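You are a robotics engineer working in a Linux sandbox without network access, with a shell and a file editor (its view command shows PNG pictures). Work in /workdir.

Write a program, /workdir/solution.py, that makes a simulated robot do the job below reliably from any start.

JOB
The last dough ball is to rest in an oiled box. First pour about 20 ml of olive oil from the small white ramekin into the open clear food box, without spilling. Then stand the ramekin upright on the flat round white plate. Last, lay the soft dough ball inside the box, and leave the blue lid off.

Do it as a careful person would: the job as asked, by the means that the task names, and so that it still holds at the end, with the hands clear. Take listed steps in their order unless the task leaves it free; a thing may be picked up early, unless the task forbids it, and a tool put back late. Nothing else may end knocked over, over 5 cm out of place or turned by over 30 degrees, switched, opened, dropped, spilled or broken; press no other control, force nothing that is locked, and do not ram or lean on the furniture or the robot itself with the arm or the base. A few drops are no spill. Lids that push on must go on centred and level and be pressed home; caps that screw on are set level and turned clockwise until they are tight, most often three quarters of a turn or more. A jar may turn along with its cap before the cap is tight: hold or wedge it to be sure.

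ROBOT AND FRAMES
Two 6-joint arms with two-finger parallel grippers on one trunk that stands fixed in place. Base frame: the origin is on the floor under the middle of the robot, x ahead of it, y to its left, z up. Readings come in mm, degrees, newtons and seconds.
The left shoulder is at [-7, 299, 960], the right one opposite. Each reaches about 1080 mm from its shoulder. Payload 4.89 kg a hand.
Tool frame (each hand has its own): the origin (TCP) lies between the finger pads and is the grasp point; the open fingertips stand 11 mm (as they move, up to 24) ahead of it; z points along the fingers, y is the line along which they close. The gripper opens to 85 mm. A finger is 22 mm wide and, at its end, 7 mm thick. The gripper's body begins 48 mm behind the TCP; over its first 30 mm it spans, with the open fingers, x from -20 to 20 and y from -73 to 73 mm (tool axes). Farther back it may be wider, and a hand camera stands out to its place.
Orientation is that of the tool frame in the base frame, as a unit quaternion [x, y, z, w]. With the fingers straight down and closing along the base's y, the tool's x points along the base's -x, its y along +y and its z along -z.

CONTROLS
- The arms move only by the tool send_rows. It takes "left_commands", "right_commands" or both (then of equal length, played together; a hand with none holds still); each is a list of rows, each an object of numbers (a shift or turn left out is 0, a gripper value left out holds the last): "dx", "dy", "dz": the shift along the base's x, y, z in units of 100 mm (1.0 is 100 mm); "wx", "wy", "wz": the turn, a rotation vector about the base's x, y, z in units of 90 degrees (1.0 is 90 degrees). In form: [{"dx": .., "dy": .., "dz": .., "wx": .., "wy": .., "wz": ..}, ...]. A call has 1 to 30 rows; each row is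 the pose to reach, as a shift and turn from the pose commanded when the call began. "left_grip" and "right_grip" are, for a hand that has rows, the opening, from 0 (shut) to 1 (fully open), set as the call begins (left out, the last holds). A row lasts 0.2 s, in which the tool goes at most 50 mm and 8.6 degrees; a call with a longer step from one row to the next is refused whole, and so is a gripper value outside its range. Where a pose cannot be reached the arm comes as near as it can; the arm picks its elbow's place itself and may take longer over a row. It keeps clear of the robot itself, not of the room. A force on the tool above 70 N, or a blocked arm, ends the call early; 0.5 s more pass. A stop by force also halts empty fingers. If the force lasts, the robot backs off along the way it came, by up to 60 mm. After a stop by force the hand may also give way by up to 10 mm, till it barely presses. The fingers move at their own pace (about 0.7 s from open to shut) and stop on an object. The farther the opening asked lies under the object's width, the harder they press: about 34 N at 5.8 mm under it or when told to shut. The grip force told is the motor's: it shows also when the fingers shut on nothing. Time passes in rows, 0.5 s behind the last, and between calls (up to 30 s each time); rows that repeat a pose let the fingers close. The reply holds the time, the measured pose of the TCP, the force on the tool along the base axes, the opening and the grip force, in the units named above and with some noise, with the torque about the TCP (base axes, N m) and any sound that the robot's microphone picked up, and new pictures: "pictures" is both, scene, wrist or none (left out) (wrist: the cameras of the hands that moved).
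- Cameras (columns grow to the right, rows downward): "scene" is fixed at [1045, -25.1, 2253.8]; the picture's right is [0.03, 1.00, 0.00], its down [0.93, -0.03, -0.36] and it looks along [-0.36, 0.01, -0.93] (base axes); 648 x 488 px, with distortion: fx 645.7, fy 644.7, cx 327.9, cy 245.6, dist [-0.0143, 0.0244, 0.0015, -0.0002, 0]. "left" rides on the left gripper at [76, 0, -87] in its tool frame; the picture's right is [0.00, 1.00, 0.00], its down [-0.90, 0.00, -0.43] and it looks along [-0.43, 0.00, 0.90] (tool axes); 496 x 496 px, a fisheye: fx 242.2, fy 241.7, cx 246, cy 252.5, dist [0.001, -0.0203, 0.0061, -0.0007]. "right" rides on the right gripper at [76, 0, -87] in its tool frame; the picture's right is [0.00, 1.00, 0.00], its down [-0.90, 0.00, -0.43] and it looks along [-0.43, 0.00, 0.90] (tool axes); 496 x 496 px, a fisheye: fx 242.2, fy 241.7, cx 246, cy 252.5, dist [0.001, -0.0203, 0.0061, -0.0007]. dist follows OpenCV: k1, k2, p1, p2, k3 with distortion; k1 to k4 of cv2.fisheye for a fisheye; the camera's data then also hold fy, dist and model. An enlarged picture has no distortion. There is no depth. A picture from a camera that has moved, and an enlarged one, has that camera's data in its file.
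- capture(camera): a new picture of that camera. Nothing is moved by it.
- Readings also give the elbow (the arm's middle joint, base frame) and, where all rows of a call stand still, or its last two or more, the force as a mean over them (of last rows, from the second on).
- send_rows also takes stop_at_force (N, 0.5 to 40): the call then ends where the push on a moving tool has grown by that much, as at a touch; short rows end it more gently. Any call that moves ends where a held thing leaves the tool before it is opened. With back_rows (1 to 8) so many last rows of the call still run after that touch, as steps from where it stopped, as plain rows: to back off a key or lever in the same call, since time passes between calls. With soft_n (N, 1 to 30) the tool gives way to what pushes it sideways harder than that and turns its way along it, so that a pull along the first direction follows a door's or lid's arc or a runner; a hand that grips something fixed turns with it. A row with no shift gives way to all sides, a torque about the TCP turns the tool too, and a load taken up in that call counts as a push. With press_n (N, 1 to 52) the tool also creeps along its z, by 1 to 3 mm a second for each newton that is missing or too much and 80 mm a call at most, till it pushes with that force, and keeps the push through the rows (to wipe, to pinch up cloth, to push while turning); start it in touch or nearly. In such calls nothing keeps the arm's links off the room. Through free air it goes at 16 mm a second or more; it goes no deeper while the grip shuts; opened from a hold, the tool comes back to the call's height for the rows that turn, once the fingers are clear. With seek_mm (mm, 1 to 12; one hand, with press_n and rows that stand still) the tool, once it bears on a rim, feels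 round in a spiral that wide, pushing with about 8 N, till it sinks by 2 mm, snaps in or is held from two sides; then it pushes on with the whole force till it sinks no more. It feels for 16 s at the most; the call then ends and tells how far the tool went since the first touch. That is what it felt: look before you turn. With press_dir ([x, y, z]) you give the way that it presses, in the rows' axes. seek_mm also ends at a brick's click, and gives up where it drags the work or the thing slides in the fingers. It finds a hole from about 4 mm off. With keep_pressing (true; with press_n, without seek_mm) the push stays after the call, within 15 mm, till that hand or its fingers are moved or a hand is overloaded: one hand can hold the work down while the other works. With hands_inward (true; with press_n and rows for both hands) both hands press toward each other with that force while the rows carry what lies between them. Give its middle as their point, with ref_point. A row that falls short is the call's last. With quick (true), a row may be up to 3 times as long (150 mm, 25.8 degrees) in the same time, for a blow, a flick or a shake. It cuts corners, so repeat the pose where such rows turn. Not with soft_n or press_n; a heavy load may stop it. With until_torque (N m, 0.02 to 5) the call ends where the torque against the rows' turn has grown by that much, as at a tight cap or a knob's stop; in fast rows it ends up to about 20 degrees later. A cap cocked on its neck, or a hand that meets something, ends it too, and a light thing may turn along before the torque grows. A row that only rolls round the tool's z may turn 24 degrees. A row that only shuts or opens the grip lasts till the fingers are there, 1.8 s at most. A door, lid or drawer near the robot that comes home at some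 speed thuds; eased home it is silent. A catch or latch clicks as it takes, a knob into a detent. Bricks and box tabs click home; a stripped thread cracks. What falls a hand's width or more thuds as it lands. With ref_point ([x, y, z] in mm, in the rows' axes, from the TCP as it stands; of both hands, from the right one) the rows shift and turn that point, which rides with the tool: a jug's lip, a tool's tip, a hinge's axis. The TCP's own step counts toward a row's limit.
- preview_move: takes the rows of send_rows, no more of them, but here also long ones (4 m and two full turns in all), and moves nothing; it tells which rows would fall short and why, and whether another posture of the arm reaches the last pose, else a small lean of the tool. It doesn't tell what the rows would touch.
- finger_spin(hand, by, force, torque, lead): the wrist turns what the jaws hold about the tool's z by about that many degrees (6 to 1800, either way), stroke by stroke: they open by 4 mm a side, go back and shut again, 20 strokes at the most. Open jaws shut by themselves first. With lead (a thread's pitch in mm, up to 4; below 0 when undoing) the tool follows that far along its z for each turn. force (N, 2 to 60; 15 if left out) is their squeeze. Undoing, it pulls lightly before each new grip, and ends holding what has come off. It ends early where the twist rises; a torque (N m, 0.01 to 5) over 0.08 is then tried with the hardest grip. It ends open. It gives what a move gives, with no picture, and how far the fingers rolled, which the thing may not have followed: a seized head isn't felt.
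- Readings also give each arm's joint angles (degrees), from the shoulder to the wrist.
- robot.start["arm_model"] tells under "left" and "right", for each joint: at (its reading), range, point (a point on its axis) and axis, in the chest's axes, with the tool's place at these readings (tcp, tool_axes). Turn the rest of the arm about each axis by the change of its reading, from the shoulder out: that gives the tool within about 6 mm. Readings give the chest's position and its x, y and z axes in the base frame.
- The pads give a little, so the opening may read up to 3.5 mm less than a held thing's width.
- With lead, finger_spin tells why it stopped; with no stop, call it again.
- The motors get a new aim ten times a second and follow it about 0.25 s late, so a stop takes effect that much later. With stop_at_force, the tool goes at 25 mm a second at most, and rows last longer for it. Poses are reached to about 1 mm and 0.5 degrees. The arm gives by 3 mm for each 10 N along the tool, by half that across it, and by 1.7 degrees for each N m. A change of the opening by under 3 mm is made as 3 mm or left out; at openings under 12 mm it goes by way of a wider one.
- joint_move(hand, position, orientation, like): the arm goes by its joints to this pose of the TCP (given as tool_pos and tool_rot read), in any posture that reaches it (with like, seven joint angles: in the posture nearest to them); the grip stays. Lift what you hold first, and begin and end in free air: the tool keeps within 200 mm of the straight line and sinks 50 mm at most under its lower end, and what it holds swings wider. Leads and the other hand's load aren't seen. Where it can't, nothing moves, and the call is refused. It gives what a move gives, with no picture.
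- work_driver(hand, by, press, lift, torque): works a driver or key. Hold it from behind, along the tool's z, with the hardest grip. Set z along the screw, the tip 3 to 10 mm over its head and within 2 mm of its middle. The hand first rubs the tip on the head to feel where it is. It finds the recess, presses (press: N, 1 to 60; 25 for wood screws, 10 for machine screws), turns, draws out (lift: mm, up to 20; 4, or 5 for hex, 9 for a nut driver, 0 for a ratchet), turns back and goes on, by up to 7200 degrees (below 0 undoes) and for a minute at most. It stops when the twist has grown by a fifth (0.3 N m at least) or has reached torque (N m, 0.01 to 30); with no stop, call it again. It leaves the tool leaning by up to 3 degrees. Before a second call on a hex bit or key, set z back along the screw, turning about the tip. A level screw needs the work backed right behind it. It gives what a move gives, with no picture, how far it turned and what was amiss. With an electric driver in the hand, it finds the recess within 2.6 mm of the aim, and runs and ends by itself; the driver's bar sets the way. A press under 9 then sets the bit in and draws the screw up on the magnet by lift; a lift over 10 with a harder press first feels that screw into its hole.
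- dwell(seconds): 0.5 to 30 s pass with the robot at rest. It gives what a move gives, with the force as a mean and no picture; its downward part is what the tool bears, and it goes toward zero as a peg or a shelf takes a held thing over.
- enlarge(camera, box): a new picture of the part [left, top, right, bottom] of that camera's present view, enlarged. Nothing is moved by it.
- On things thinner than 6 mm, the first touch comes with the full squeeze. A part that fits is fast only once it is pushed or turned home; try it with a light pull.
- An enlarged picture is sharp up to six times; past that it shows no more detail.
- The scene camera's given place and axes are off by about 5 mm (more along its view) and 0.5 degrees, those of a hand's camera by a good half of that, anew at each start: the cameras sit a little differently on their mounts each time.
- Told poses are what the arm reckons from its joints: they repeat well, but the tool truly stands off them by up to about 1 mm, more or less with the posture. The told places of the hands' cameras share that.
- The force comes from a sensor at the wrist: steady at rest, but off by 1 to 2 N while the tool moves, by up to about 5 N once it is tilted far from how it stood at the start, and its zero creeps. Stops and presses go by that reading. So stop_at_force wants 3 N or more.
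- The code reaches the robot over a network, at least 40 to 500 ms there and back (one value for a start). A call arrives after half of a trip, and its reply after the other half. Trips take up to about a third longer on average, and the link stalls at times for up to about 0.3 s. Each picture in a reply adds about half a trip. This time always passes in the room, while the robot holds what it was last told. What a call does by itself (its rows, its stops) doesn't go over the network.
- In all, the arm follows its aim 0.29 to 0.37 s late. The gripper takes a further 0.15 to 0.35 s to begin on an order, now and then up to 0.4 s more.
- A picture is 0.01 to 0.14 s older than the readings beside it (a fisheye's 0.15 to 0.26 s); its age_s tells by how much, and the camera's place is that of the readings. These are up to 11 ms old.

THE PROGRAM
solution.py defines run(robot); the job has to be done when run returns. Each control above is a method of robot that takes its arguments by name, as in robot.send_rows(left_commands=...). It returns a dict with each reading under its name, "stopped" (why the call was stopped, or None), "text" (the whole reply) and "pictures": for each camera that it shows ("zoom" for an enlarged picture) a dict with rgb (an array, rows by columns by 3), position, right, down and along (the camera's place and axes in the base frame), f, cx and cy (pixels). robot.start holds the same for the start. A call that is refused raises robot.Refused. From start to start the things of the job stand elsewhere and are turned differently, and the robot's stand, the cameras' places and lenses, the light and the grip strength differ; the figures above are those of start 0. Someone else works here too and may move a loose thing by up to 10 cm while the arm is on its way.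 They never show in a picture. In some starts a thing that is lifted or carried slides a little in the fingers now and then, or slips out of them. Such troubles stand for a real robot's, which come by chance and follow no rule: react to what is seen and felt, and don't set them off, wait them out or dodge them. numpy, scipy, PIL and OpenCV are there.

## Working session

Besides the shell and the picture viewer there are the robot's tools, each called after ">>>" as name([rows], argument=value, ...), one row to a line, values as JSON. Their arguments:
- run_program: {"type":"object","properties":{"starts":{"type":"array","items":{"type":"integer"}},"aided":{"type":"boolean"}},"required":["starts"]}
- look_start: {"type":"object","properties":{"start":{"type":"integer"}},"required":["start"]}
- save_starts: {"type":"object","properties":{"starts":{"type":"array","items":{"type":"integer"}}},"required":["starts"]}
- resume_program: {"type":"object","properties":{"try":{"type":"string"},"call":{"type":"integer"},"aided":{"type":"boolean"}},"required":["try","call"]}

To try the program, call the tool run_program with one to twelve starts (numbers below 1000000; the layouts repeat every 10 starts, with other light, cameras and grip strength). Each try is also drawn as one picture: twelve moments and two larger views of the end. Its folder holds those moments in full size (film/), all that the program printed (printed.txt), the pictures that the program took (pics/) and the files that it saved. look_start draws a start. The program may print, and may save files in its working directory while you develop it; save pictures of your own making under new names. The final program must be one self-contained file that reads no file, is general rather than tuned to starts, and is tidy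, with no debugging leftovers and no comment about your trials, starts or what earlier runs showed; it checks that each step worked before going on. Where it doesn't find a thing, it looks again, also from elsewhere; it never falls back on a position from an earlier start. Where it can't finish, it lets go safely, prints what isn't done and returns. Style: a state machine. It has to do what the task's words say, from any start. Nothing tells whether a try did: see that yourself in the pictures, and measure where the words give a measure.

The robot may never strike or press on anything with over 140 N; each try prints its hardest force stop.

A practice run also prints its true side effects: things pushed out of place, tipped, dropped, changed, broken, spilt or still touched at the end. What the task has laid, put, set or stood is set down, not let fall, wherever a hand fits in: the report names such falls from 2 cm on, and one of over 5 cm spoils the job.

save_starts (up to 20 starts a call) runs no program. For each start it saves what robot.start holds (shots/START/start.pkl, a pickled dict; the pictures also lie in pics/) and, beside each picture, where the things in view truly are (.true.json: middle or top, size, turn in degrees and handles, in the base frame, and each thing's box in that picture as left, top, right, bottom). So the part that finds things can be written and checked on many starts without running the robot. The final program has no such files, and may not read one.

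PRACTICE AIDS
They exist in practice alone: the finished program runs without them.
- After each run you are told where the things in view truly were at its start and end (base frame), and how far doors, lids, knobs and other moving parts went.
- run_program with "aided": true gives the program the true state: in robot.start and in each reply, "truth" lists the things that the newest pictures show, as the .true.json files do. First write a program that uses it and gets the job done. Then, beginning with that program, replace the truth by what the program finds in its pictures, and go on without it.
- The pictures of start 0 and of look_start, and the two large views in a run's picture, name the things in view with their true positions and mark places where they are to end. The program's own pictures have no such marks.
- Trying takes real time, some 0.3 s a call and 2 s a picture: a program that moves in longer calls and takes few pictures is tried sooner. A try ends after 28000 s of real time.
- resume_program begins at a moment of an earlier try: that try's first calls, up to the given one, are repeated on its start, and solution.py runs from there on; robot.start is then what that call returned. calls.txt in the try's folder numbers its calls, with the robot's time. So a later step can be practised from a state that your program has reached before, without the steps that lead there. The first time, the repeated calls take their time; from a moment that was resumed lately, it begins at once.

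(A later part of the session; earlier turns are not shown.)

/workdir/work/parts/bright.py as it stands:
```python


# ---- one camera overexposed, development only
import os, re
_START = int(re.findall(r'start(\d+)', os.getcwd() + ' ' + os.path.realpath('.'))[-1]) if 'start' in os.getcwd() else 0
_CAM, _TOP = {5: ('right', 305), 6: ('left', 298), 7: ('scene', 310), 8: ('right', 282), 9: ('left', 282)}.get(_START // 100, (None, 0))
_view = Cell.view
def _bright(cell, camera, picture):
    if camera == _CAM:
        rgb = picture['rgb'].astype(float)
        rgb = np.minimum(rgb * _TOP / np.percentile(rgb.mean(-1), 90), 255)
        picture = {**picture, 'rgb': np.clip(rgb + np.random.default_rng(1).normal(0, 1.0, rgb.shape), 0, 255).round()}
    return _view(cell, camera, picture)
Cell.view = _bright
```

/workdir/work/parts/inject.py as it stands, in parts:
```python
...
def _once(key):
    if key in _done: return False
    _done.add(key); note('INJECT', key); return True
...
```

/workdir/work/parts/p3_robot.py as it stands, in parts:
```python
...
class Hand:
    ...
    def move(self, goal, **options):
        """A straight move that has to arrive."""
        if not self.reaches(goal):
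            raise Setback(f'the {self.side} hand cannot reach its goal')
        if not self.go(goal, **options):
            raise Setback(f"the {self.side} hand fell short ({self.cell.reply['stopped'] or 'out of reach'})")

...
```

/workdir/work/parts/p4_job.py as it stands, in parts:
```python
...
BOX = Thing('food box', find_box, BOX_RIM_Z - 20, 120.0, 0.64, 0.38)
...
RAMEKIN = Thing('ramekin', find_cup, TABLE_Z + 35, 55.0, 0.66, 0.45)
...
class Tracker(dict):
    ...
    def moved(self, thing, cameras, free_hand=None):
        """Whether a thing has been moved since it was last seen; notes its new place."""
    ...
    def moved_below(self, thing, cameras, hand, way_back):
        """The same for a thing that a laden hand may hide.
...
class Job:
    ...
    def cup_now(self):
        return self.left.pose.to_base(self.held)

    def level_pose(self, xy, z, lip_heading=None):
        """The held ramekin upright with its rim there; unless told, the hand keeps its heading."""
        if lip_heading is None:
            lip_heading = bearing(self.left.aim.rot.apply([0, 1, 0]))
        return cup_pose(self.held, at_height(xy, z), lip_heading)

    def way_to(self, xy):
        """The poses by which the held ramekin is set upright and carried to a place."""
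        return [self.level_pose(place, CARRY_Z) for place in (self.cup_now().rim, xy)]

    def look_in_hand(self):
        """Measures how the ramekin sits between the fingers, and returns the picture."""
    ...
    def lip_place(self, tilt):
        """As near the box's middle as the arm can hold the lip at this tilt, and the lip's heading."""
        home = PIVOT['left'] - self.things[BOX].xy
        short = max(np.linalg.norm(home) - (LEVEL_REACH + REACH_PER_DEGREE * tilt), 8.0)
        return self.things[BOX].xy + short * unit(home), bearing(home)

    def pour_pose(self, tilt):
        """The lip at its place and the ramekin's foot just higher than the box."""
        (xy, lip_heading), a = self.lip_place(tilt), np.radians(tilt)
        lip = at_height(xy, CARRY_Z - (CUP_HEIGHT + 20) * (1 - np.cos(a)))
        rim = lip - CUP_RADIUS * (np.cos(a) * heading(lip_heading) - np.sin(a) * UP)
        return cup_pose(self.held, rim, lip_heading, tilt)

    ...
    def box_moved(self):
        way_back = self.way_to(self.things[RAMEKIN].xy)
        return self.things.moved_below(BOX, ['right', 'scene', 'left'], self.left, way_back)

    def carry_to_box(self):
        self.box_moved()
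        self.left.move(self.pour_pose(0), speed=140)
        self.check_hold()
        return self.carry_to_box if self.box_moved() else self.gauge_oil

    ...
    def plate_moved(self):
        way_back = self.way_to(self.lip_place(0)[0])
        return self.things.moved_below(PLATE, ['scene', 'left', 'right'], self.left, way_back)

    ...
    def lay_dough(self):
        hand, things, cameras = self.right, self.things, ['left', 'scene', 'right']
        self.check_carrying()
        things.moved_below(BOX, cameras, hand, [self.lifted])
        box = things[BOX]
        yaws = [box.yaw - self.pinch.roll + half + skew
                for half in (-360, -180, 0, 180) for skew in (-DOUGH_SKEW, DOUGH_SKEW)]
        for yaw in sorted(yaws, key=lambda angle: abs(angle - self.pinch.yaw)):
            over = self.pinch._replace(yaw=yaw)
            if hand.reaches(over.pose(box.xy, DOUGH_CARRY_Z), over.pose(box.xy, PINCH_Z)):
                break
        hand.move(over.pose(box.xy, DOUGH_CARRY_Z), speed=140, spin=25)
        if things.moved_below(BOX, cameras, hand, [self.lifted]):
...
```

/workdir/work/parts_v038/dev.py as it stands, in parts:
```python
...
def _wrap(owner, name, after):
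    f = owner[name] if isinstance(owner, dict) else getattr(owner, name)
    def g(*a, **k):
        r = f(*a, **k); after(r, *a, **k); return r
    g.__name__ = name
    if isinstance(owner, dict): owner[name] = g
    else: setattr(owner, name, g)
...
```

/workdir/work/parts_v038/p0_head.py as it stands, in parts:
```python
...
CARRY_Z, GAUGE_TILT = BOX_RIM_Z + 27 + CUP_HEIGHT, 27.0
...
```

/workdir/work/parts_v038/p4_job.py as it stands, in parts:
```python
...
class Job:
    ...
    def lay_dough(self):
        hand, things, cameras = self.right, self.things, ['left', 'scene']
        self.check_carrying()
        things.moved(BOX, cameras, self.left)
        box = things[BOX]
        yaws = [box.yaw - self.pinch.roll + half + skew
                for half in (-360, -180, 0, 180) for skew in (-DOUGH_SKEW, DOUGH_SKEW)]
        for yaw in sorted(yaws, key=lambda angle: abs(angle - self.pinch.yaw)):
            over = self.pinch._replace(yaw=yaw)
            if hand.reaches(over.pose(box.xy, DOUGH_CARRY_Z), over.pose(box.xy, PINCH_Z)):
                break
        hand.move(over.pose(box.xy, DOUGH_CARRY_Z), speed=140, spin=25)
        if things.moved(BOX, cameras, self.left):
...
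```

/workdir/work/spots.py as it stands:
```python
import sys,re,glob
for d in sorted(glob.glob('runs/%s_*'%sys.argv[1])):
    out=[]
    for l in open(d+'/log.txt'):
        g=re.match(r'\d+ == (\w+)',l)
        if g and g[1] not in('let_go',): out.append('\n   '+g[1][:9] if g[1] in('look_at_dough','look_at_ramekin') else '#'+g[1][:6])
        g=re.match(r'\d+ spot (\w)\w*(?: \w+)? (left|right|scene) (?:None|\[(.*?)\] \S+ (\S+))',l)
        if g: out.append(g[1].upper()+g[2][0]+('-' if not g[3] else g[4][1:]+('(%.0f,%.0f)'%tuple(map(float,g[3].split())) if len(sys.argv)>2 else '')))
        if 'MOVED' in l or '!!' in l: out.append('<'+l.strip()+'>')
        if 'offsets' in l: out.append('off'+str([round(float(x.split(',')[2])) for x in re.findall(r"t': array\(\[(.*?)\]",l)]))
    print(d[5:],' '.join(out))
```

>>> run_program(starts=[511,549,334,312,314,324,341,360])

```text
start 511: the program ran to its end; ended at 510 s after 331 calls; force stops 0; side effects: none; picture: runs/050_start511/film.png
truly, at the start (base frame, mm): oil ramekin middle [590.0, 100.0, 923.0], turned -90.0 degrees; food box middle [535.0, -72.0, 934.0], turned 77.0 degrees; side plate middle [563.0, 269.0, 910.0], turned -83.0 degrees; dough ball middle [835.0, -179.0, 917.0]; basil sprig middle [762.0, 413.0, 997.0], turned -111.0 degrees; basil sprig middle [720.0, 476.0, 989.0], turned -85.0 degrees; lid middle [600.0, -400.0, 918.0], turned -90.0 degrees; basil sprig middle [753.0, 504.0, 999.0], turned -103.0 degrees; basil sprig middle [827.0, 444.0, 986.0], turned -92.0 degrees; serving spoon middle [881.0, 299.0, 955.0], turned -87.0 degrees
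truly, at the end (base frame, mm): oil ramekin middle [562.0, 267.0, 929.0], turned -90.0 degrees; food box middle [535.0, -72.0, 934.0], turned 76.0 degrees; side plate middle [563.0, 269.0, 910.0], turned -83.0 degrees; dough ball middle [530.0, -69.0, 921.0]; lid middle [600.0, -400.0, 918.0], turned -90.0 degrees; basil sprig middle [720.0, 476.0, 989.0], turned -85.0 degrees; basil sprig middle [762.0, 413.0, 997.0], turned -111.0 degrees; basil sprig middle [753.0, 504.0, 999.0], turned -103.0 degrees
truly, parts that move: kitchen scale tare button slides from 0 (shut) to 2 (open) mm: -0 at the start, -0 to -0 on the way, -0 at the end
scenario 2
Oil poured: 19.5 of 38.8 ml.
All done.

start 549: the program ran to its end; ended at 395 s after 261 calls; force stops 0; side effects: none; picture: runs/050_start549/film.png
truly, at the start (base frame, mm): oil ramekin middle [676.0, -26.0, 923.0], turned 159.0 degrees; food box middle [609.0, -253.0, 934.0], turned 49.0 degrees; side plate middle [650.0, 180.0, 910.0], turned -90.0 degrees; dough ball middle [885.0, -279.0, 917.0]
truly, at the end (base frame, mm): oil ramekin middle [656.0, 179.0, 929.0], turned 149.0 degrees; food box middle [609.0, -253.0, 934.0], turned 49.0 degrees; side plate middle [650.0, 180.0, 910.0], turned -90.0 degrees; dough ball middle [610.0, -259.0, 921.0]; lid middle [650.0, -500.0, 918.0], turned -90.0 degrees
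truly, parts that move: kitchen scale tare button slides from 0 (shut) to 2 (open) mm: -0 at the start, -0 to -0 on the way, -0 at the end
scenario 3
Oil poured: 20.3 of 38.1 ml.
All done.

start 334: the program ran to its end; ended at 282 s after 189 calls; force stops 0; side effects: none; picture: runs/050_start334/film.png
truly, at the start (base frame, mm): oil ramekin middle [682.0, 78.0, 923.0], turned 179.0 degrees; food box middle [591.0, -130.0, 934.0], turned -54.0 degrees; side plate middle [580.0, 417.0, 910.0], turned 174.0 degrees; dough ball middle [885.0, -179.0, 917.0]
truly, at the end (base frame, mm): oil ramekin middle [579.0, 411.0, 929.0], turned 172.0 degrees; food box middle [591.0, -130.0, 934.0], turned -54.0 degrees; side plate middle [580.0, 417.0, 910.0], turned 174.0 degrees; dough ball middle [590.0, -128.0, 921.0]; lid middle [650.0, -400.0, 918.0], turned -90.0 degrees
truly, parts that move: kitchen scale tare button slides from 0 (shut) to 2 (open) mm: -0 at the start, -0 to -0 on the way, -0 at the end
scenario 7
Oil poured: 21.1 of 38.0 ml.
All done.

start 312: the program ran to its end; ended at 251 s after 177 calls; force stops 0; side effects: none; picture: runs/050_start312/film.png
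truly, at the start (base frame, mm): oil ramekin middle [666.0, 70.0, 923.0], turned -66.0 degrees; food box middle [653.0, -129.0, 934.0], turned -33.0 degrees; side plate middle [645.0, 308.0, 910.0], turned -90.0 degrees; dough ball middle [935.0, -229.0, 917.0]
truly, at the end (base frame, mm): oil ramekin middle [646.0, 311.0, 929.0], turned -67.0 degrees; food box middle [654.0, -129.0, 934.0], turned -33.0 degrees; side plate middle [645.0, 308.0, 910.0], turned -90.0 degrees; dough ball middle [656.0, -131.0, 922.0]
scenario 3
Oil poured: 21.5 of 40.1 ml.
All done.

start 314: the program ran to its end; ended at 276 s after 184 calls; force stops 0; side effects: none; picture: runs/050_start314/film.png
truly, at the start (base frame, mm): oil ramekin middle [682.0, 78.0, 923.0], turned 179.0 degrees; food box middle [591.0, -130.0, 934.0], turned -54.0 degrees; side plate middle [580.0, 417.0, 910.0], turned 174.0 degrees; dough ball middle [885.0, -179.0, 917.0]
truly, at the end (base frame, mm): oil ramekin middle [577.0, 416.0, 929.0], turned -179.0 degrees; food box middle [591.0, -130.0, 934.0], turned -54.0 degrees; side plate middle [580.0, 417.0, 910.0], turned 174.0 degrees; dough ball middle [591.0, -131.0, 921.0]; lid middle [650.0, -400.0, 918.0], turned -90.0 degrees
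truly, parts that move: kitchen scale tare button slides from 0 (shut) to 2 (open) mm: -0 at the start, -0 to -0 on the way, -0 at the end
scenario 5
Oil poured: 19.8 of 38.3 ml.
All done.

start 324: the program ran to its end; ended at 320 s after 167 calls; force stops 0; side effects: none; picture: runs/050_start324/film.png
truly, at the start (base frame, mm): oil ramekin middle [682.0, 78.0, 923.0], turned 179.0 degrees; food box middle [591.0, -130.0, 934.0], turned -54.0 degrees; side plate middle [580.0, 417.0, 910.0], turned 174.0 degrees; dough ball middle [885.0, -179.0, 917.0]; basil sprig middle [812.0, 413.0, 997.0], turned -111.0 degrees; basil sprig middle [770.0, 476.0, 989.0], turned -85.0 degrees
truly, at the end (base frame, mm): oil ramekin middle [577.0, 419.0, 929.0], turned 173.0 degrees; food box middle [591.0, -130.0, 934.0], turned -54.0 degrees; side plate middle [580.0, 417.0, 910.0], turned 174.0 degrees; dough ball middle [588.0, -132.0, 922.0]; lid middle [650.0, -400.0, 918.0], turned -90.0 degrees
truly, parts that move: kitchen scale tare button slides from 0 (shut) to 2 (open) mm: -0 at the start, -0 to -0 on the way, -0 at the end
scenario 6
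Oil poured: 21.9 of 38.6 ml.
All done.

start 341: the program ran to its end; ended at 288 s after 187 calls; force stops 0; side effects: none; picture: runs/050_start341/film.png
truly, at the start (base frame, mm): oil ramekin middle [590.0, 100.0, 923.0], turned -90.0 degrees; food box middle [535.0, -72.0, 934.0], turned 76.0 degrees; side plate middle [563.0, 269.0, 910.0], turned -83.0 degrees; dough ball middle [835.0, -179.0, 917.0]; lid middle [600.0, -400.0, 918.0], turned -90.0 degrees
truly, at the end (base frame, mm): oil ramekin middle [561.0, 270.0, 929.0], turned -93.0 degrees; food box middle [544.0, -136.0, 934.0], turned 77.0 degrees; side plate middle [563.0, 269.0, 910.0], turned -83.0 degrees; dough ball middle [547.0, -131.0, 922.0]; lid middle [600.0, -400.0, 918.0], turned -90.0 degrees; basil sprig middle [720.0, 476.0, 989.0], turned -85.0 degrees; basil sprig middle [762.0, 413.0, 997.0], turned -111.0 degrees; basil sprig middle [753.0, 504.0, 999.0], turned -103.0 degrees
scenario 5
Oil poured: 18.9 of 39.8 ml.
All done.

start 360: the program ran to its end; ended at 334 s after 216 calls; force stops 0; side effects: none; picture: runs/050_start360/film.png
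truly, at the start (base frame, mm): oil ramekin middle [679.0, 12.0, 923.0], turned 70.0 degrees; food box middle [607.0, -184.0, 934.0], turned -2.0 degrees; side plate middle [650.0, 230.0, 910.0], turned -90.0 degrees; dough ball middle [885.0, -229.0, 917.0]
truly, at the end (base frame, mm): oil ramekin middle [650.0, 231.0, 929.0], turned 70.0 degrees; food box middle [607.0, -184.0, 934.0], turned -2.0 degrees; side plate middle [650.0, 230.0, 910.0], turned -90.0 degrees; dough ball middle [607.0, -179.0, 921.0]; lid middle [650.0, -450.0, 918.0], turned -90.0 degrees
truly, parts that move: kitchen scale tare button slides from 0 (shut) to 2 (open) mm: -0 at the start, -0 to -0 on the way, -0 at the end
scenario 6
Setback: the left hand cannot reach its goal.
Oil poured: 20.0 of 39.8 ml.
All done.
```

```bash
cd /workdir && grep -n -B14 -A5 '!!' runs/050_start360/log.txt | cut -c1-150; python3 work/spots.py '050' xy > /tmp/s50.txt; awk '/^050_/{p=($1~/341|511/)} p' /tmp/s50.txt | cut -c1-900; grep -c unreachable runs/050_*/log.txt
```

```text
26-50   held [ 3.  41.1  2.8] [0.5 4.2] 5.6 37.6
27-51 spot food box right [ 610.7 -191.4] -1.5 0.49
28-51 == gauge_oil
29-52 fit 9.0 [10. 10. 10. 10.  9. 10.] x [ 0.   0.1  0.1 -0.   0.1] rim z 1038.2 tilt 1.3
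30-52   held [ 2.9 41.1  2.7] [0.6 4.3] 5.6 37.6
31-52 oil [24.1] cup [585.08, -164.07, 1038.22] [-0.01227, 0.00819, 0.99975]
32-56 fit 9.0 [ 9. 10. 10.  9.  9. 10.] x [-0.2 -0.2  0.5  0.3 -0. ] rim z 1054.1 tilt 26.6
33-56   held [ 3.2 40.9  2.2] [0.3 4.1] 5.6 37.0
34-56 oil [40.5 39.1] cup [626.42, -209.96, 1054.06] [-0.29437, 0.33772, 0.89388]
35-56 == pour
36-58 fit 9.0 [10. 10. 10.  9.  9. 10.] x [ 0. -0.  0.  0. -0.] rim z 1054.1 tilt 26.6
37-58   held [ 3.2 40.9  2.2] [0.3 4. ] 5.6 37.0
38-60 INJECT brink
39-61   unreachable left [ 653.  -235.2 1040.3]
40:61 !! the left hand cannot reach its goal
41-61 == survey
42-61 == let_go
43-62 SHORT ]
44-left hand out of reach, approached as far as the arm can: row 12 (row 12: joint 3 at its end (1 is at the shoulder); short by 5.0 mm and 5.0 degree
45-right_tool_pos: [576.1, -351.7, 1282.9]
050_start341 #survey Fs- Fs.69(532,-77) Ds.90(832,-182) Ps.00(559,268) Rs.03(588,97) Fr.84(531,-72) Fr.77(534,-80) Pl.99(564,272) off[-6, -3] 
   look_at_r Rl.04(590,103) #take_r Rl.83(590,103) Rl.67(590,102) #carry_ Fr.86(542,-143) Fr.86(543,-142) <53 MOVED food box> Fr.57(541,-141) #gauge_ #pour Fr- Fs- Fl- Fr.84(542,-143) <74 MOVED food box> #carry_ Fr.85(542,-143) Fr.53(540,-142) #gauge_ #pour Fr.43(548,-144) #gauge_ #stand_ Ps.99(560,272) Ps.59(561,274) Ps- Pl- Pr- Ps.99(560,272) <115 MOVED plate> #stand_ Ps.99(560,272) Ps.61(560,274) Ps.54(562,270) #check_ Pl.99(564,272) Rl.03(561,275) 
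   look_at_d Fr.79(540,-136) Dr.93(828,-180) Fl.86(547,-134) #take_d Dr.93(830,-180) Dr.82(832,-182) #lay_do Fl.87(546,-133) Fl.52(545,-131) #check_ Fr.82(540,-136) Dr.81(542,-132)
050_start511 #survey Fs.91(547,-80) Ds.94(844,-187) Ps.00(574,259) Rs.05(602,92) Fr- Fr- Fr- Fl.83(536,-76) Fr- Fr- Fr- Pl.99(564,265) off[-5, -1] 
   look_at_r Rl.04(593,99) #take_r Rl.03(593,99) #take_r Rl.81(594,100) Rl.67(591,99) #carry_ Fr.47(534,-85) Fr- Fs.68(536,28) Fr.47(534,-85) #gauge_ #pour Fr- Fs.64(541,-76) #gauge_ #stand_ Ps.99(565,264) Ps.56(563,266) Ps.56(565,265) #check_ Pl.99(565,265) Rl.02(566,267) 
   look_at_d Fr- Fr- Fr- Fl.82(536,-76) Dr- Dr- Dr- Dl.93(833,-184) Fl.90(532,-74) #take_d Dr- Dr- Dl- Ds- Dl.79(832,-177) <175 MOVED dough ball> 
   look_at_d Fr- Fr- Fr- Fl.83(536,-76) Dr- Dr- Dr- Dl.92(833,-184) Fl.89(532,-74) #take_d Dr- Dr- Dl- Ds.76(820,-167) <222 MOVED dough ball> 
   look_at_d Fr- Fr- Fr- Fl.83(537,-76) Dr- Dr- Dr- Dl.93(834,-184) Fl.89(532,-74) #take_d Dr- Dr- Dl.74(818,-174) #lay_do Fl.91(532,-74) Fl.56(532,-75) #check_ Fr- Fr- Fr- Fl.82(536,-76) Dr- Dr- Dr- Dr- Dl.91(532,-74)
runs/050_start312/log.txt:2
runs/050_start314/log.txt:2
runs/050_start324/log.txt:2
runs/050_start334/log.txt:2
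runs/050_start341/log.txt:0
runs/050_start360/log.txt:2
runs/050_start511/log.txt:2
runs/050_start549/log.txt:6
```

```bash
cd /workdir && python3 - <<'EOF'
def edit(p,pairs):
    s=open(p).read()
    for a,b in pairs:
        assert s.count(a)==1,a
        s=s.replace(a,b)
    open(p,'w').write(s)
edit('work/parts/p4_job.py',[
('''    def way_to(self, xy):
        """The poses by which the held ramekin is set upright and carried to a place."""
        return [self.level_pose(place, CARRY_Z) for place in (self.cup_now().rim, xy)]

''',''),
("way_back = self.way_to(self.things[RAMEKIN].xy)","way_back = [self.pour_pose(0), self.level_pose(self.things[RAMEKIN].xy, CARRY_Z)]"),
("way_back = self.way_to(self.lip_place(0)[0])","way_back = [self.level_pose(xy, CARRY_Z) for xy in (self.cup_now().rim, self.lip_place(0)[0])]"),
('''        self.box_moved()
        self.left.move(self.pour_pose(0)''','''        self.things.moved(BOX, ['right', 'scene', 'left'], self.right)
        self.left.move(self.pour_pose(0)'''),
("        things.moved_below(BOX, cameras, hand, [self.lifted])\n        box","        things.moved(BOX, cameras, self.left)\n        box"),
])
p='work/parts/inject.py'; s=open(p).read()
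import re
s,n=re.subn(r"_wrap\(Job, 'box_moved', lambda r, job: _once\('box'\) and _fool\(job, BOX, (-?\d+), (-?\d+)(?:, \d+)?\)\)",
  r"_wrap(Tracker, 'moved', lambda r, t, thing, *a: thing is BOX and _once('box') and t.__setitem__(BOX, t[BOX]._replace(xy=t[BOX].xy + [\1, \2])))",s)
print(n); open(p,'w').write(s)
EOF
sh work/build.sh dev.py inject.py bright.py && python3 -c "
for k in range(10):print(k,[n for n in range(300,500) if (n//10+n)%10==k and n%10 in (0,3,5,6,9)][:8])"
```

```text
2
0 [300, 319, 346, 355, 373, 400, 419, 446]
1 [310, 329, 356, 365, 383, 410, 429, 456]
2 [320, 339, 366, 375, 393, 420, 439, 466]
3 [303, 330, 349, 376, 385, 403, 430, 449]
4 [313, 340, 359, 386, 395, 413, 440, 459]
5 [305, 323, 350, 369, 396, 405, 423, 450]
6 [306, 315, 333, 360, 379, 406, 415, 433]
7 [316, 325, 343, 370, 389, 416, 425, 443]
8 [326, 335, 353, 380, 399, 426, 435, 453]
9 [309, 336, 345, 363, 390, 409, 436, 445]
```

```bash
cd /workdir; ls; ls work work/parts; cat work/build.sh; wc -l work/parts/* solution.py
```

```text
pics
runs
shots
solution.py
start0
work
work:
a.png
boxo.py
boxset.pkl
boxset.py
build.sh
calcup.py
cams.pkl
end_038.png
end_047.png
endscene_038.png
endscene_047.png
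endsheet.py
expo.py
expo2.py
expo3.py
expo4.py
fit0.py
gain.pkl
lib0.py
log.txt
m0.png
m1.png
m2.png
m3.png
mont.py
obox.py
oil.pkl
parts
parts_draft
parts_v038
pic.py
prof.py
s300_hand.png
s64321.png
s72114.png
solution_v033.py
solution_v038.py
spots.py
sub.py
summ.py
t871.py
tb10.py
tb11.py
tb12.py
tb13.py
tb14.py
tb15.py
tb16.py
tb7.npy
tb7.py
tb8.py
tb9.py
tbox2.py
tbox3.py
tbox4.py
tbox5.py
tbox6.py
tboxoil.py
tcup.py
tcup2.py
tcup3.py
tend.py
tfind.py
tfit.py
tgain.py
tgain2.py
toff.py
toil.py
toil2.py
toil3.py
tscale.py
tscene.py
tshow.py
vbox.py
vbox2.py

work/parts:
bright.py
dev.py
inject.py
p0_head.py
p1_find.py
p2_cup.py
p3_robot.py
p4_job.py
probe.py
reach.py
spill.py
spill_all.py
cd /workdir/work/parts; cat p0_head.py p1_find.py p2_cup.py p3_robot.py p4_job.py "$@" > /workdir/solution.py; cd /workdir; python3 -c "import solution"; rm -rf __pycache__
    14 work/parts/bright.py
    47 work/parts/dev.py
    78 work/parts/inject.py
   172 work/parts/p0_head.py
   160 work/parts/p1_find.py
   173 work/parts/p2_cup.py
   192 work/parts/p3_robot.py
   552 work/parts/p4_job.py
    33 work/parts/probe.py
    36 work/parts/reach.py
    21 work/parts/spill.py
    16 work/parts/spill_all.py
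  1388 solution.py
  2882 total
```

```bash
cd /workdir; cat work/parts/p0*; cat work/parts/p1*
```

```text
"""Oil a food box from a ramekin, stand the ramekin on a plate, lay a dough ball in the box.

Lengths are in mm, angles in degrees and volumes in ml, all in the robot's base frame.
"""
from collections import Counter, namedtuple
from itertools import chain

import cv2
import numpy as np
from scipy import fft, ndimage
from scipy.optimize import least_squares, minimize
from scipy.spatial.transform import Rotation

OIL_WANTED, OIL_SHORT_AT_MOST = 20.0, 1.5
MOST_VISITS = 8  # of one state

# The table and the things on it.
TABLE_Z = 900.0
TABLE_MIDDLE, TABLE_HALF = (760.0, 0.0), (400.0, 700.0)
BOX_RIM_Z, BOX_FLOOR_Z = TABLE_Z + 68, TABLE_Z + 3
BOX_RIM, BOX_FLOOR = (87.0, 74.7, 22.5), (81.0, 68.2, 21.0)  # half length, half width, corner
PLATE_RADIUS, PLATE_RIM_Z, PLATE_FLOOR_Z = 99.0, TABLE_Z + 20, TABLE_Z + 6
DOUGH_RADIUS, DOUGH_EDGE_Z, DOUGH_TOP_Z = 68.0, TABLE_Z + 17, TABLE_Z + 38
DOUGH_ONCE_PINCHED = (80.0, 55.0, 55.0)
OFF_MIDDLE_AT_MOST = 32.0  # for the ramekin on the plate and for the dough in the box

# The ramekin, with heights counted from the top of its rim.
CUP_HEIGHT, CUP_RADIUS, CUP_WALL_RADIUS = 46.0, 44.5, 41.5
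CUP_FLOOR, CUP_BORE, CUP_STEP = -38.0, 38.1, -10.3
POOL_RADIUS = 39.4  # of a plain cylinder that holds as much oil

# Its visible circular edges. `side` is the span of the circle that shows (1 faces the camera, -1 is
# farthest), `bright` and `warm` tell how the picture changes across the edge, going outward.
# The first four show against the ramekin itself, whatever lies behind it.
Edge = namedtuple('Edge', 'radius height rounding side bright warm')
CUP_EDGES = (
    Edge(41.4, -2.6, -1.5, (0.25, 1.0), 1, 0),     # near rim, inside
    Edge(43.9, -2.9, 0.0, (0.6, 1.0), -1, 0),      # near rim, outside
    Edge(40.0, -1.0, 0.0, (-1.0, -0.15), 1, 0),    # far rim, inside
    Edge(37.9, -9.1, 0.0, (-1.0, -0.15), 1, 0),    # step in the far wall
    Edge(43.0, -1.5, 1.5, (-1.0, 0.45), 0.3, -2),  # far rim, outside
    Edge(38.1, -46.5, 3.0, (0.82, 1.0), 1, -1),    # foot
)

Sighting = namedtuple('Sighting', 'xy yaw score')
Cup = namedtuple('Cup', 'rim axis')

# The robot.
UP = np.array([0.0, 0.0, 1.0])
FINGERS_DOWN = Rotation.from_quat([0, 1, 0, 0])
CAMERA_ON_TOOL = np.array([76.0, 0.0, -87.0])
PIVOT = {'left': np.array([60.0, 420.0]), 'right': np.array([60.0, -420.0])}
FULL_OPENING, ROW_TIME = 85.0, 0.2
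PARK = {'left': (400.0, 380.0, 1260.0), 'right': (400.0, -380.0, 1260.0)}
CRUISE_Z = TABLE_Z + 190

# Looking: stations are (heading of the line of sight, its slant off the vertical, distance).
MOVED_AT_MOST, UNMOVED = 115.0, 11.0
TOP_VIEWS = ((0, 10, 320), (30, 25, 330), (-30, 30, 380))
CUP_VIEWS = ((45, 12, 260), (0, 20, 260), (-30, 30, 260))
DOUGH_VIEWS = ((10, 35, 330), (30, 45, 380), (0, 55, 460))
SIDE_VIEWS = {'right': ((80, 33, 480), (55, 42, 520), (100, 45, 520)),
              'left': ((-70, 36, 480), (-55, 42, 520), (-100, 45, 520))}

# The ramekin is pinched by its wall from above and tipped away from the fingers.
CUP_OPENING, WALL_OPENINGS = 26.0, (3.0, 11.0)
SLIDE_AT_MOST, SWING_AT_MOST = 10.0, 14.0
CUP_AS_GRIPPED = Cup(np.array([0.0, CUP_WALL_RADIUS, 0.0]), np.array([0.0, 0.061, -0.998]))
LIP_HEADING, LIP_RADIUS, LIP_HEIGHT = 135.0, 39.6, 37.3
LEVEL_REACH, REACH_PER_DEGREE = 740.0, 4.5  # of the lip, when it is tipped toward the shoulder
CARRY_Z, GAUGE_TILT = BOX_RIM_Z + 27 + CUP_HEIGHT, 27.0

# The dough is wider than the gripper, so a fold is pinched up in its middle.
PINCH_OPEN, PINCH_GAP, PINCH_Z, RELEASE_OPEN = 80.0, 6.0, TABLE_Z + 16, 60.0
LEANS = (0.0, 8.0, 15.0, 22.0, 30.0)
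DOUGH_CARRY_Z, DOUGH_SKEW = TABLE_Z + 165, 28.0
DOUGH_WEIGHS_AT_LEAST, LAY_FORCE = 1.3, 5.0  # newtons


def turn(axis, angle):
    return Rotation.from_rotvec(np.asarray(axis, float) * angle, degrees=True)


def unit(v):
    return v / np.linalg.norm(v, axis=-1, keepdims=True)


def heading(angle):
    a = np.radians(angle)
    return np.stack([np.cos(a), np.sin(a), 0 * a], -1)


def bearing(v):
    return float(np.degrees(np.arctan2(v[1], v[0])))


def at_height(xy, z):
    xy = np.asarray(xy, float)[..., :2]
    return np.concatenate([xy, np.full(xy.shape[:-1] + (1,), float(z))], -1)


def gap(a, b):
    return float(np.linalg.norm(np.asarray(a)[:2] - np.asarray(b)[:2]))


def angle_between(a, b):
    return float(np.degrees(np.arccos(np.clip(a @ b, -1, 1))))


def ring(axis, count):
    """Unit vectors all round an axis."""
    first = unit(np.cross(axis, np.eye(3)[np.argmin(np.abs(axis))]))
    angle = np.linspace(0, 2 * np.pi, count, endpoint=False)[:, None]
    return np.cos(angle) * first + np.sin(angle) * np.cross(axis, first)


def blur(image, sigma):
    return cv2.GaussianBlur(image, (0, 0), sigma)


def soft(value, knee):
    """Squashes a response into -1..1, so that faint and strong edges count nearly alike."""
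    return value / np.hypot(value, knee)


def sample(image, pixels):
    return ndimage.map_coordinates(image, [pixels[..., 1], pixels[..., 0]], order=1, mode='nearest')


# ---------------------------------------------------------------- pictures

class View:
    """A picture together with its camera's geometry."""

    def __init__(self, picture):
        self.rgb = picture['rgb'].astype(np.float32)
        self.log = np.log(self.rgb + 4)
        self.size = np.array(self.rgb.shape[1::-1])
        self.origin = np.array(picture['position'], float)
        self.axes = np.array([picture[k] for k in ('right', 'down', 'along')], float)
        self.focal = np.array([picture['f'], picture.get('fy', picture['f'])])
        self.centre = np.array([picture['cx'], picture['cy']])
        self.dist = picture.get('dist')
        self.fisheye = picture.get('model') == 'fisheye'

    def project(self, points):
        x, y, z = np.moveaxis((points - self.origin) @ self.axes.T, -1, 0)
        k = self.dist
        if self.fisheye:
            r = np.hypot(x, y) + 1e-9
            t = np.arctan2(r, z)
            scale = t * np.polyval([k[3], k[2], k[1], k[0], 1], t * t) / r
            u, v = x * scale, y * scale
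        else:
            z = np.maximum(z, 1e-3)
            u, v = x / z, y / z
            if k is not None:
                r2 = np.minimum(u * u + v * v, 1.5)
                scale = np.polyval([k[4], k[1], k[0], 1], r2)
                u, v = (u * scale + 2 * k[2] * u * v + k[3] * (r2 + 2 * u * u),
                        v * scale + 2 * k[3] * u * v + k[2] * (r2 + 2 * v * v))
        return self.centre + self.focal * np.stack([u, v], -1)

    def shows(self, pixels):
        inside = ((pixels >= 1) & (pixels <= self.size - 2)).all(-1)
        if self.fisheye:
            inside &= np.linalg.norm(pixels - self.centre, axis=-1) < 0.52 * self.size[0]
        return inside

    def rays(self, pixels):
        """Lines of sight through pixels of a picture without distortion."""
        return unit(at_height((pixels - self.centre) / self.focal, 1) @ self.axes)


# ---------------------------------------------------------------- finding things on the table

class Map:
    """A view redrawn on a level plane round `middle`; rows run along x and columns along y."""

    def __init__(self, view, z, middle, half, cell):
        self.cell = cell
        half = np.broadcast_to(half, 2)
        axes = [m + np.arange(-h, h + cell / 2, cell) for m, h in zip(middle, half)]
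        self.xy = np.stack(np.meshgrid(*axes, indexing='ij'), -1)
        pixels = view.project(at_height(self.xy, z)).astype(np.float32)
        step = np.median(np.linalg.norm(np.diff(pixels, axis=0), axis=-1))
        self.log = cv2.remap(blur(view.log, max(0.4 * step, 0.5)), pixels, None, cv2.INTER_LINEAR,
                             borderMode=cv2.BORDER_REPLICATE)
        self.seen = view.shows(pixels).astype(np.float32)
        self.red, self.blue = self.log[..., 0], self.log[..., 2]
        self.yellow = self.log[..., :2].mean(-1) - self.blue

    def slope(self, image, sigma, knee):
        """Squashed gradient, as two fields."""
        gx, gy = np.gradient(blur(image, sigma / self.cell), self.cell)
        scale = self.seen / np.sqrt(gx * gx + gy * gy + knee * knee)
        return [gx * scale, gy * scale]

    def ridge(self, image, sigma, knee):
        """Squashed curvature, as three fields; bright lines count as positive."""
        gx, gy = np.gradient(blur(image, sigma / self.cell), self.cell)
        (xx, xy), yy = np.gradient(gx, self.cell), np.gradient(gy, self.cell, axis=1)
        scale = -self.seen / np.sqrt(xx * xx + 2 * xy * xy + yy * yy + knee * knee)
        return [xx * scale, xy * scale, yy * scale]

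    def grain(self, image, knee):
        """Squashed direction of the sharp edges, as two fields in which both signs count alike."""
        gx, gy = np.gradient(blur(image, 1 / self.cell) - blur(image, 4 / self.cell), self.cell)
        xx, xy, yy = (blur(product, 2 / self.cell) for product in (gx * gx, gx * gy, gy * gy))
        scale = self.seen / (xx + yy + knee * knee)
        return [(xx - yy) * scale, 2 * xy * scale]

    def at(self, image, xy):
        return sample(image, (xy - self.xy[0, 0])[..., ::-1] / self.cell)

    def disc(self, image, xy, inner, outer):
        reach = np.linalg.norm(self.xy - xy, axis=-1)
        return image[(reach >= inner) & (reach <= outer)]


def rounded_outline(shape, yaw, count=120):
    """Points and outward normals of a rounded rectangle (or a circle) about the origin."""
    length, width, corner = shape
    normals = heading(np.arange(4)[:, None] * 90 + np.linspace(0, 90, 16))[..., :2]
    hubs = np.array([[1, 1], [-1, 1], [-1, -1], [1, -1]]) * [length - corner, width - corner]
    table = np.concatenate([hubs[:, None] + corner * normals, normals], -1).reshape(-1, 4)
    table = np.concatenate([table, table[:1]])
    way = np.r_[0, np.cumsum(np.linalg.norm(np.diff(table[:, :2], axis=0), axis=1) + 1e-6)]
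    even = np.linspace(0, way[-1], count, endpoint=False)
    table = np.stack([np.interp(even, way, column) for column in table.T], -1)
    spin = turn(UP, yaw).as_matrix()[:2, :2]
    return table[:, :2] @ spin.T, table[:, 2:] @ spin.T


def step_terms(shape, yaw, weight=1.0):
    """Places and weights on the two slope fields for an outline that is brighter inside."""
    points, normals = rounded_outline(shape, yaw)
    return [(points, -weight * n / len(points)) for n in normals.T]


def line_terms(shape, yaw, weight=1.0):
    """Places and weights on the three ridge fields for an outline drawn as a bright line."""
    points, normals = rounded_outline(shape, yaw)
    nx, ny = normals.T
    return [(points, weight * w / len(points)) for w in (nx * nx, 2 * nx * ny, ny * ny)]


def edge_terms(shape, yaw, weight=1.0):
    """Places and weights on the two grain fields for an outline of any contrast."""
    points, normals = rounded_outline(shape, yaw)
    nx, ny = normals.T
    return [(points, weight * w / len(points)) for w in (nx * nx - ny * ny, 2 * nx * ny)]


def match(plane, fields, terms_at, yaws, near, reach, count=4, allowed=True):
    """The best places of a template within `reach` of `near`, best first."""
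    shape = [fft.next_fast_len(n + int(120 / plane.cell), real=True) for n in fields[0].shape]
    spectra = [fft.rfft2(field.astype(np.float32), shape) for field in fields]
    scores = []
    for yaw in yaws:
        total = 0
        for spectrum, (points, weights) in zip(spectra, terms_at(yaw)):
            kernel = np.zeros(shape, np.float32)
            np.add.at(kernel, tuple(np.round(-points / plane.cell).astype(int).T), weights)
            total = total + spectrum * fft.rfft2(kernel)
        scores.append(fft.irfft2(total, shape)[:fields[0].shape[0], :fields[0].shape[1]])
    best, which = np.max(scores, 0), np.argmax(scores, 0)
    best[~((np.linalg.norm(plane.xy - near, axis=-1) <= reach) & allowed)] = -1

    def misfit(p):
        return -sum(plane.at(field, p[:2] + points) @ weights
                    for field, (points, weights) in zip(fields, terms_at(p[2])))

    found = []
    while len(found) < count and best.max() > -1:
        cell = np.unravel_index(best.argmax(), best.shape)
        start = np.r_[plane.xy[cell], yaws[which[cell]]]
        fit = minimize(misfit, start, method='Nelder-Mead', bounds=list(zip(start - 12, start + 12)), options={
            'initial_simplex': start + np.vstack([np.zeros(3), 1.5 * np.eye(3)]),
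            'xatol': 0.1, 'fatol': 1e-3, 'maxfev': 120})
        found.append(Sighting(fit.x[:2], float(fit.x[2]), float(-fit.fun)))
        best[np.linalg.norm(plane.xy - start[:2], axis=-1) < 40] = -1
    return sorted(found, key=lambda sighting: -sighting.score)


def search_map(view, z, near, reach, size, cell):
    """A map that covers a thing of radius `size` anywhere within reach of `near`."""
    return Map(view, z, near, np.minimum(reach + size + 10, TABLE_HALF), cell)


def find_box(view, near, reach):
    """The clear box: faint edges along its rim and its floor, light or dark, and nothing blue."""
    rim, floor = (search_map(view, z, near, reach, 115, 2.0) for z in (BOX_RIM_Z, BOX_FLOOR_Z))
    fields = rim.grain(rim.red, 0.001) + floor.grain(floor.red, 0.001)

    def terms_at(yaw):
        return edge_terms(BOX_RIM, yaw, 0.6) + edge_terms(BOX_FLOOR, yaw, 0.4)

    on_table = ndimage.maximum_filter(blur(floor.log.min(-1), 6), 25) > np.percentile(floor.log.min(-1), 90) - 0.4
    for found in match(rim, fields, terms_at, np.arange(0, 180, 3.0), near, reach, allowed=on_table):
        if abs(np.median(floor.disc(floor.yellow, found.xy, 0, 70))) < 0.35:
            yield found


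def find_plate(view, near, reach):
    """The plate: a disc of its size that is brighter than what lies round it."""
    plane = search_map(view, PLATE_RIM_Z, near, reach, PLATE_RADIUS, 2.0)
    fields = plane.slope(plane.red, 2.5, 0.002)
    yield from match(plane, fields, lambda yaw: step_terms([PLATE_RADIUS] * 3, 0), [0.0], near, reach)


def find_dough(view, near, reach):
    """The dough: a round or oval patch of its size that is yellower than what lies round it."""
    plane = search_map(view, DOUGH_EDGE_Z, near, reach, DOUGH_RADIUS + 20, 2.0)
    fields = plane.slope(plane.yellow + 0.3 * plane.red, 6.0, 0.003)
    balls = match(plane, fields, lambda yaw: step_terms([DOUGH_RADIUS] * 3, 0), [0.0], near, reach, 2)
    ovals = match(plane, fields, lambda yaw: step_terms(DOUGH_ONCE_PINCHED, yaw),
                  np.arange(0, 180, 15.0), near, reach, 2)
    yield from sorted(balls + ovals, key=lambda sighting: -sighting.score)


def find_cup(view, near, reach):
    """The upright ramekin: a bright ring round a dark, greenish disc of oil."""
    rim, oil = (search_map(view, TABLE_Z + z, near, reach, CUP_RADIUS + 20, 1.0 if reach < 200 else 2.0)
                for z in (CUP_HEIGHT, CUP_HEIGHT + CUP_FLOOR + 7))
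    fields = rim.ridge(rim.red, 2.0, 0.002) + rim.slope(rim.blue, 2.0, 0.02) + oil.slope(oil.blue, 2.0, 0.02)
    terms = (line_terms([CUP_WALL_RADIUS + 0.5] * 3, 0, 0.4)
             + step_terms([LIP_RADIUS] * 3, 0, -0.35) + step_terms([CUP_BORE] * 3, 0, -0.35))
    green = rim.log[..., 1] - rim.blue
    for found in match(rim, fields, lambda yaw: terms, [0.0], near, reach, 8):
        if np.percentile(rim.disc(green, found.xy, 0, 36), 80) - np.median(rim.disc(green, found.xy, 40, 44)) > 0.05:
            yield found
```

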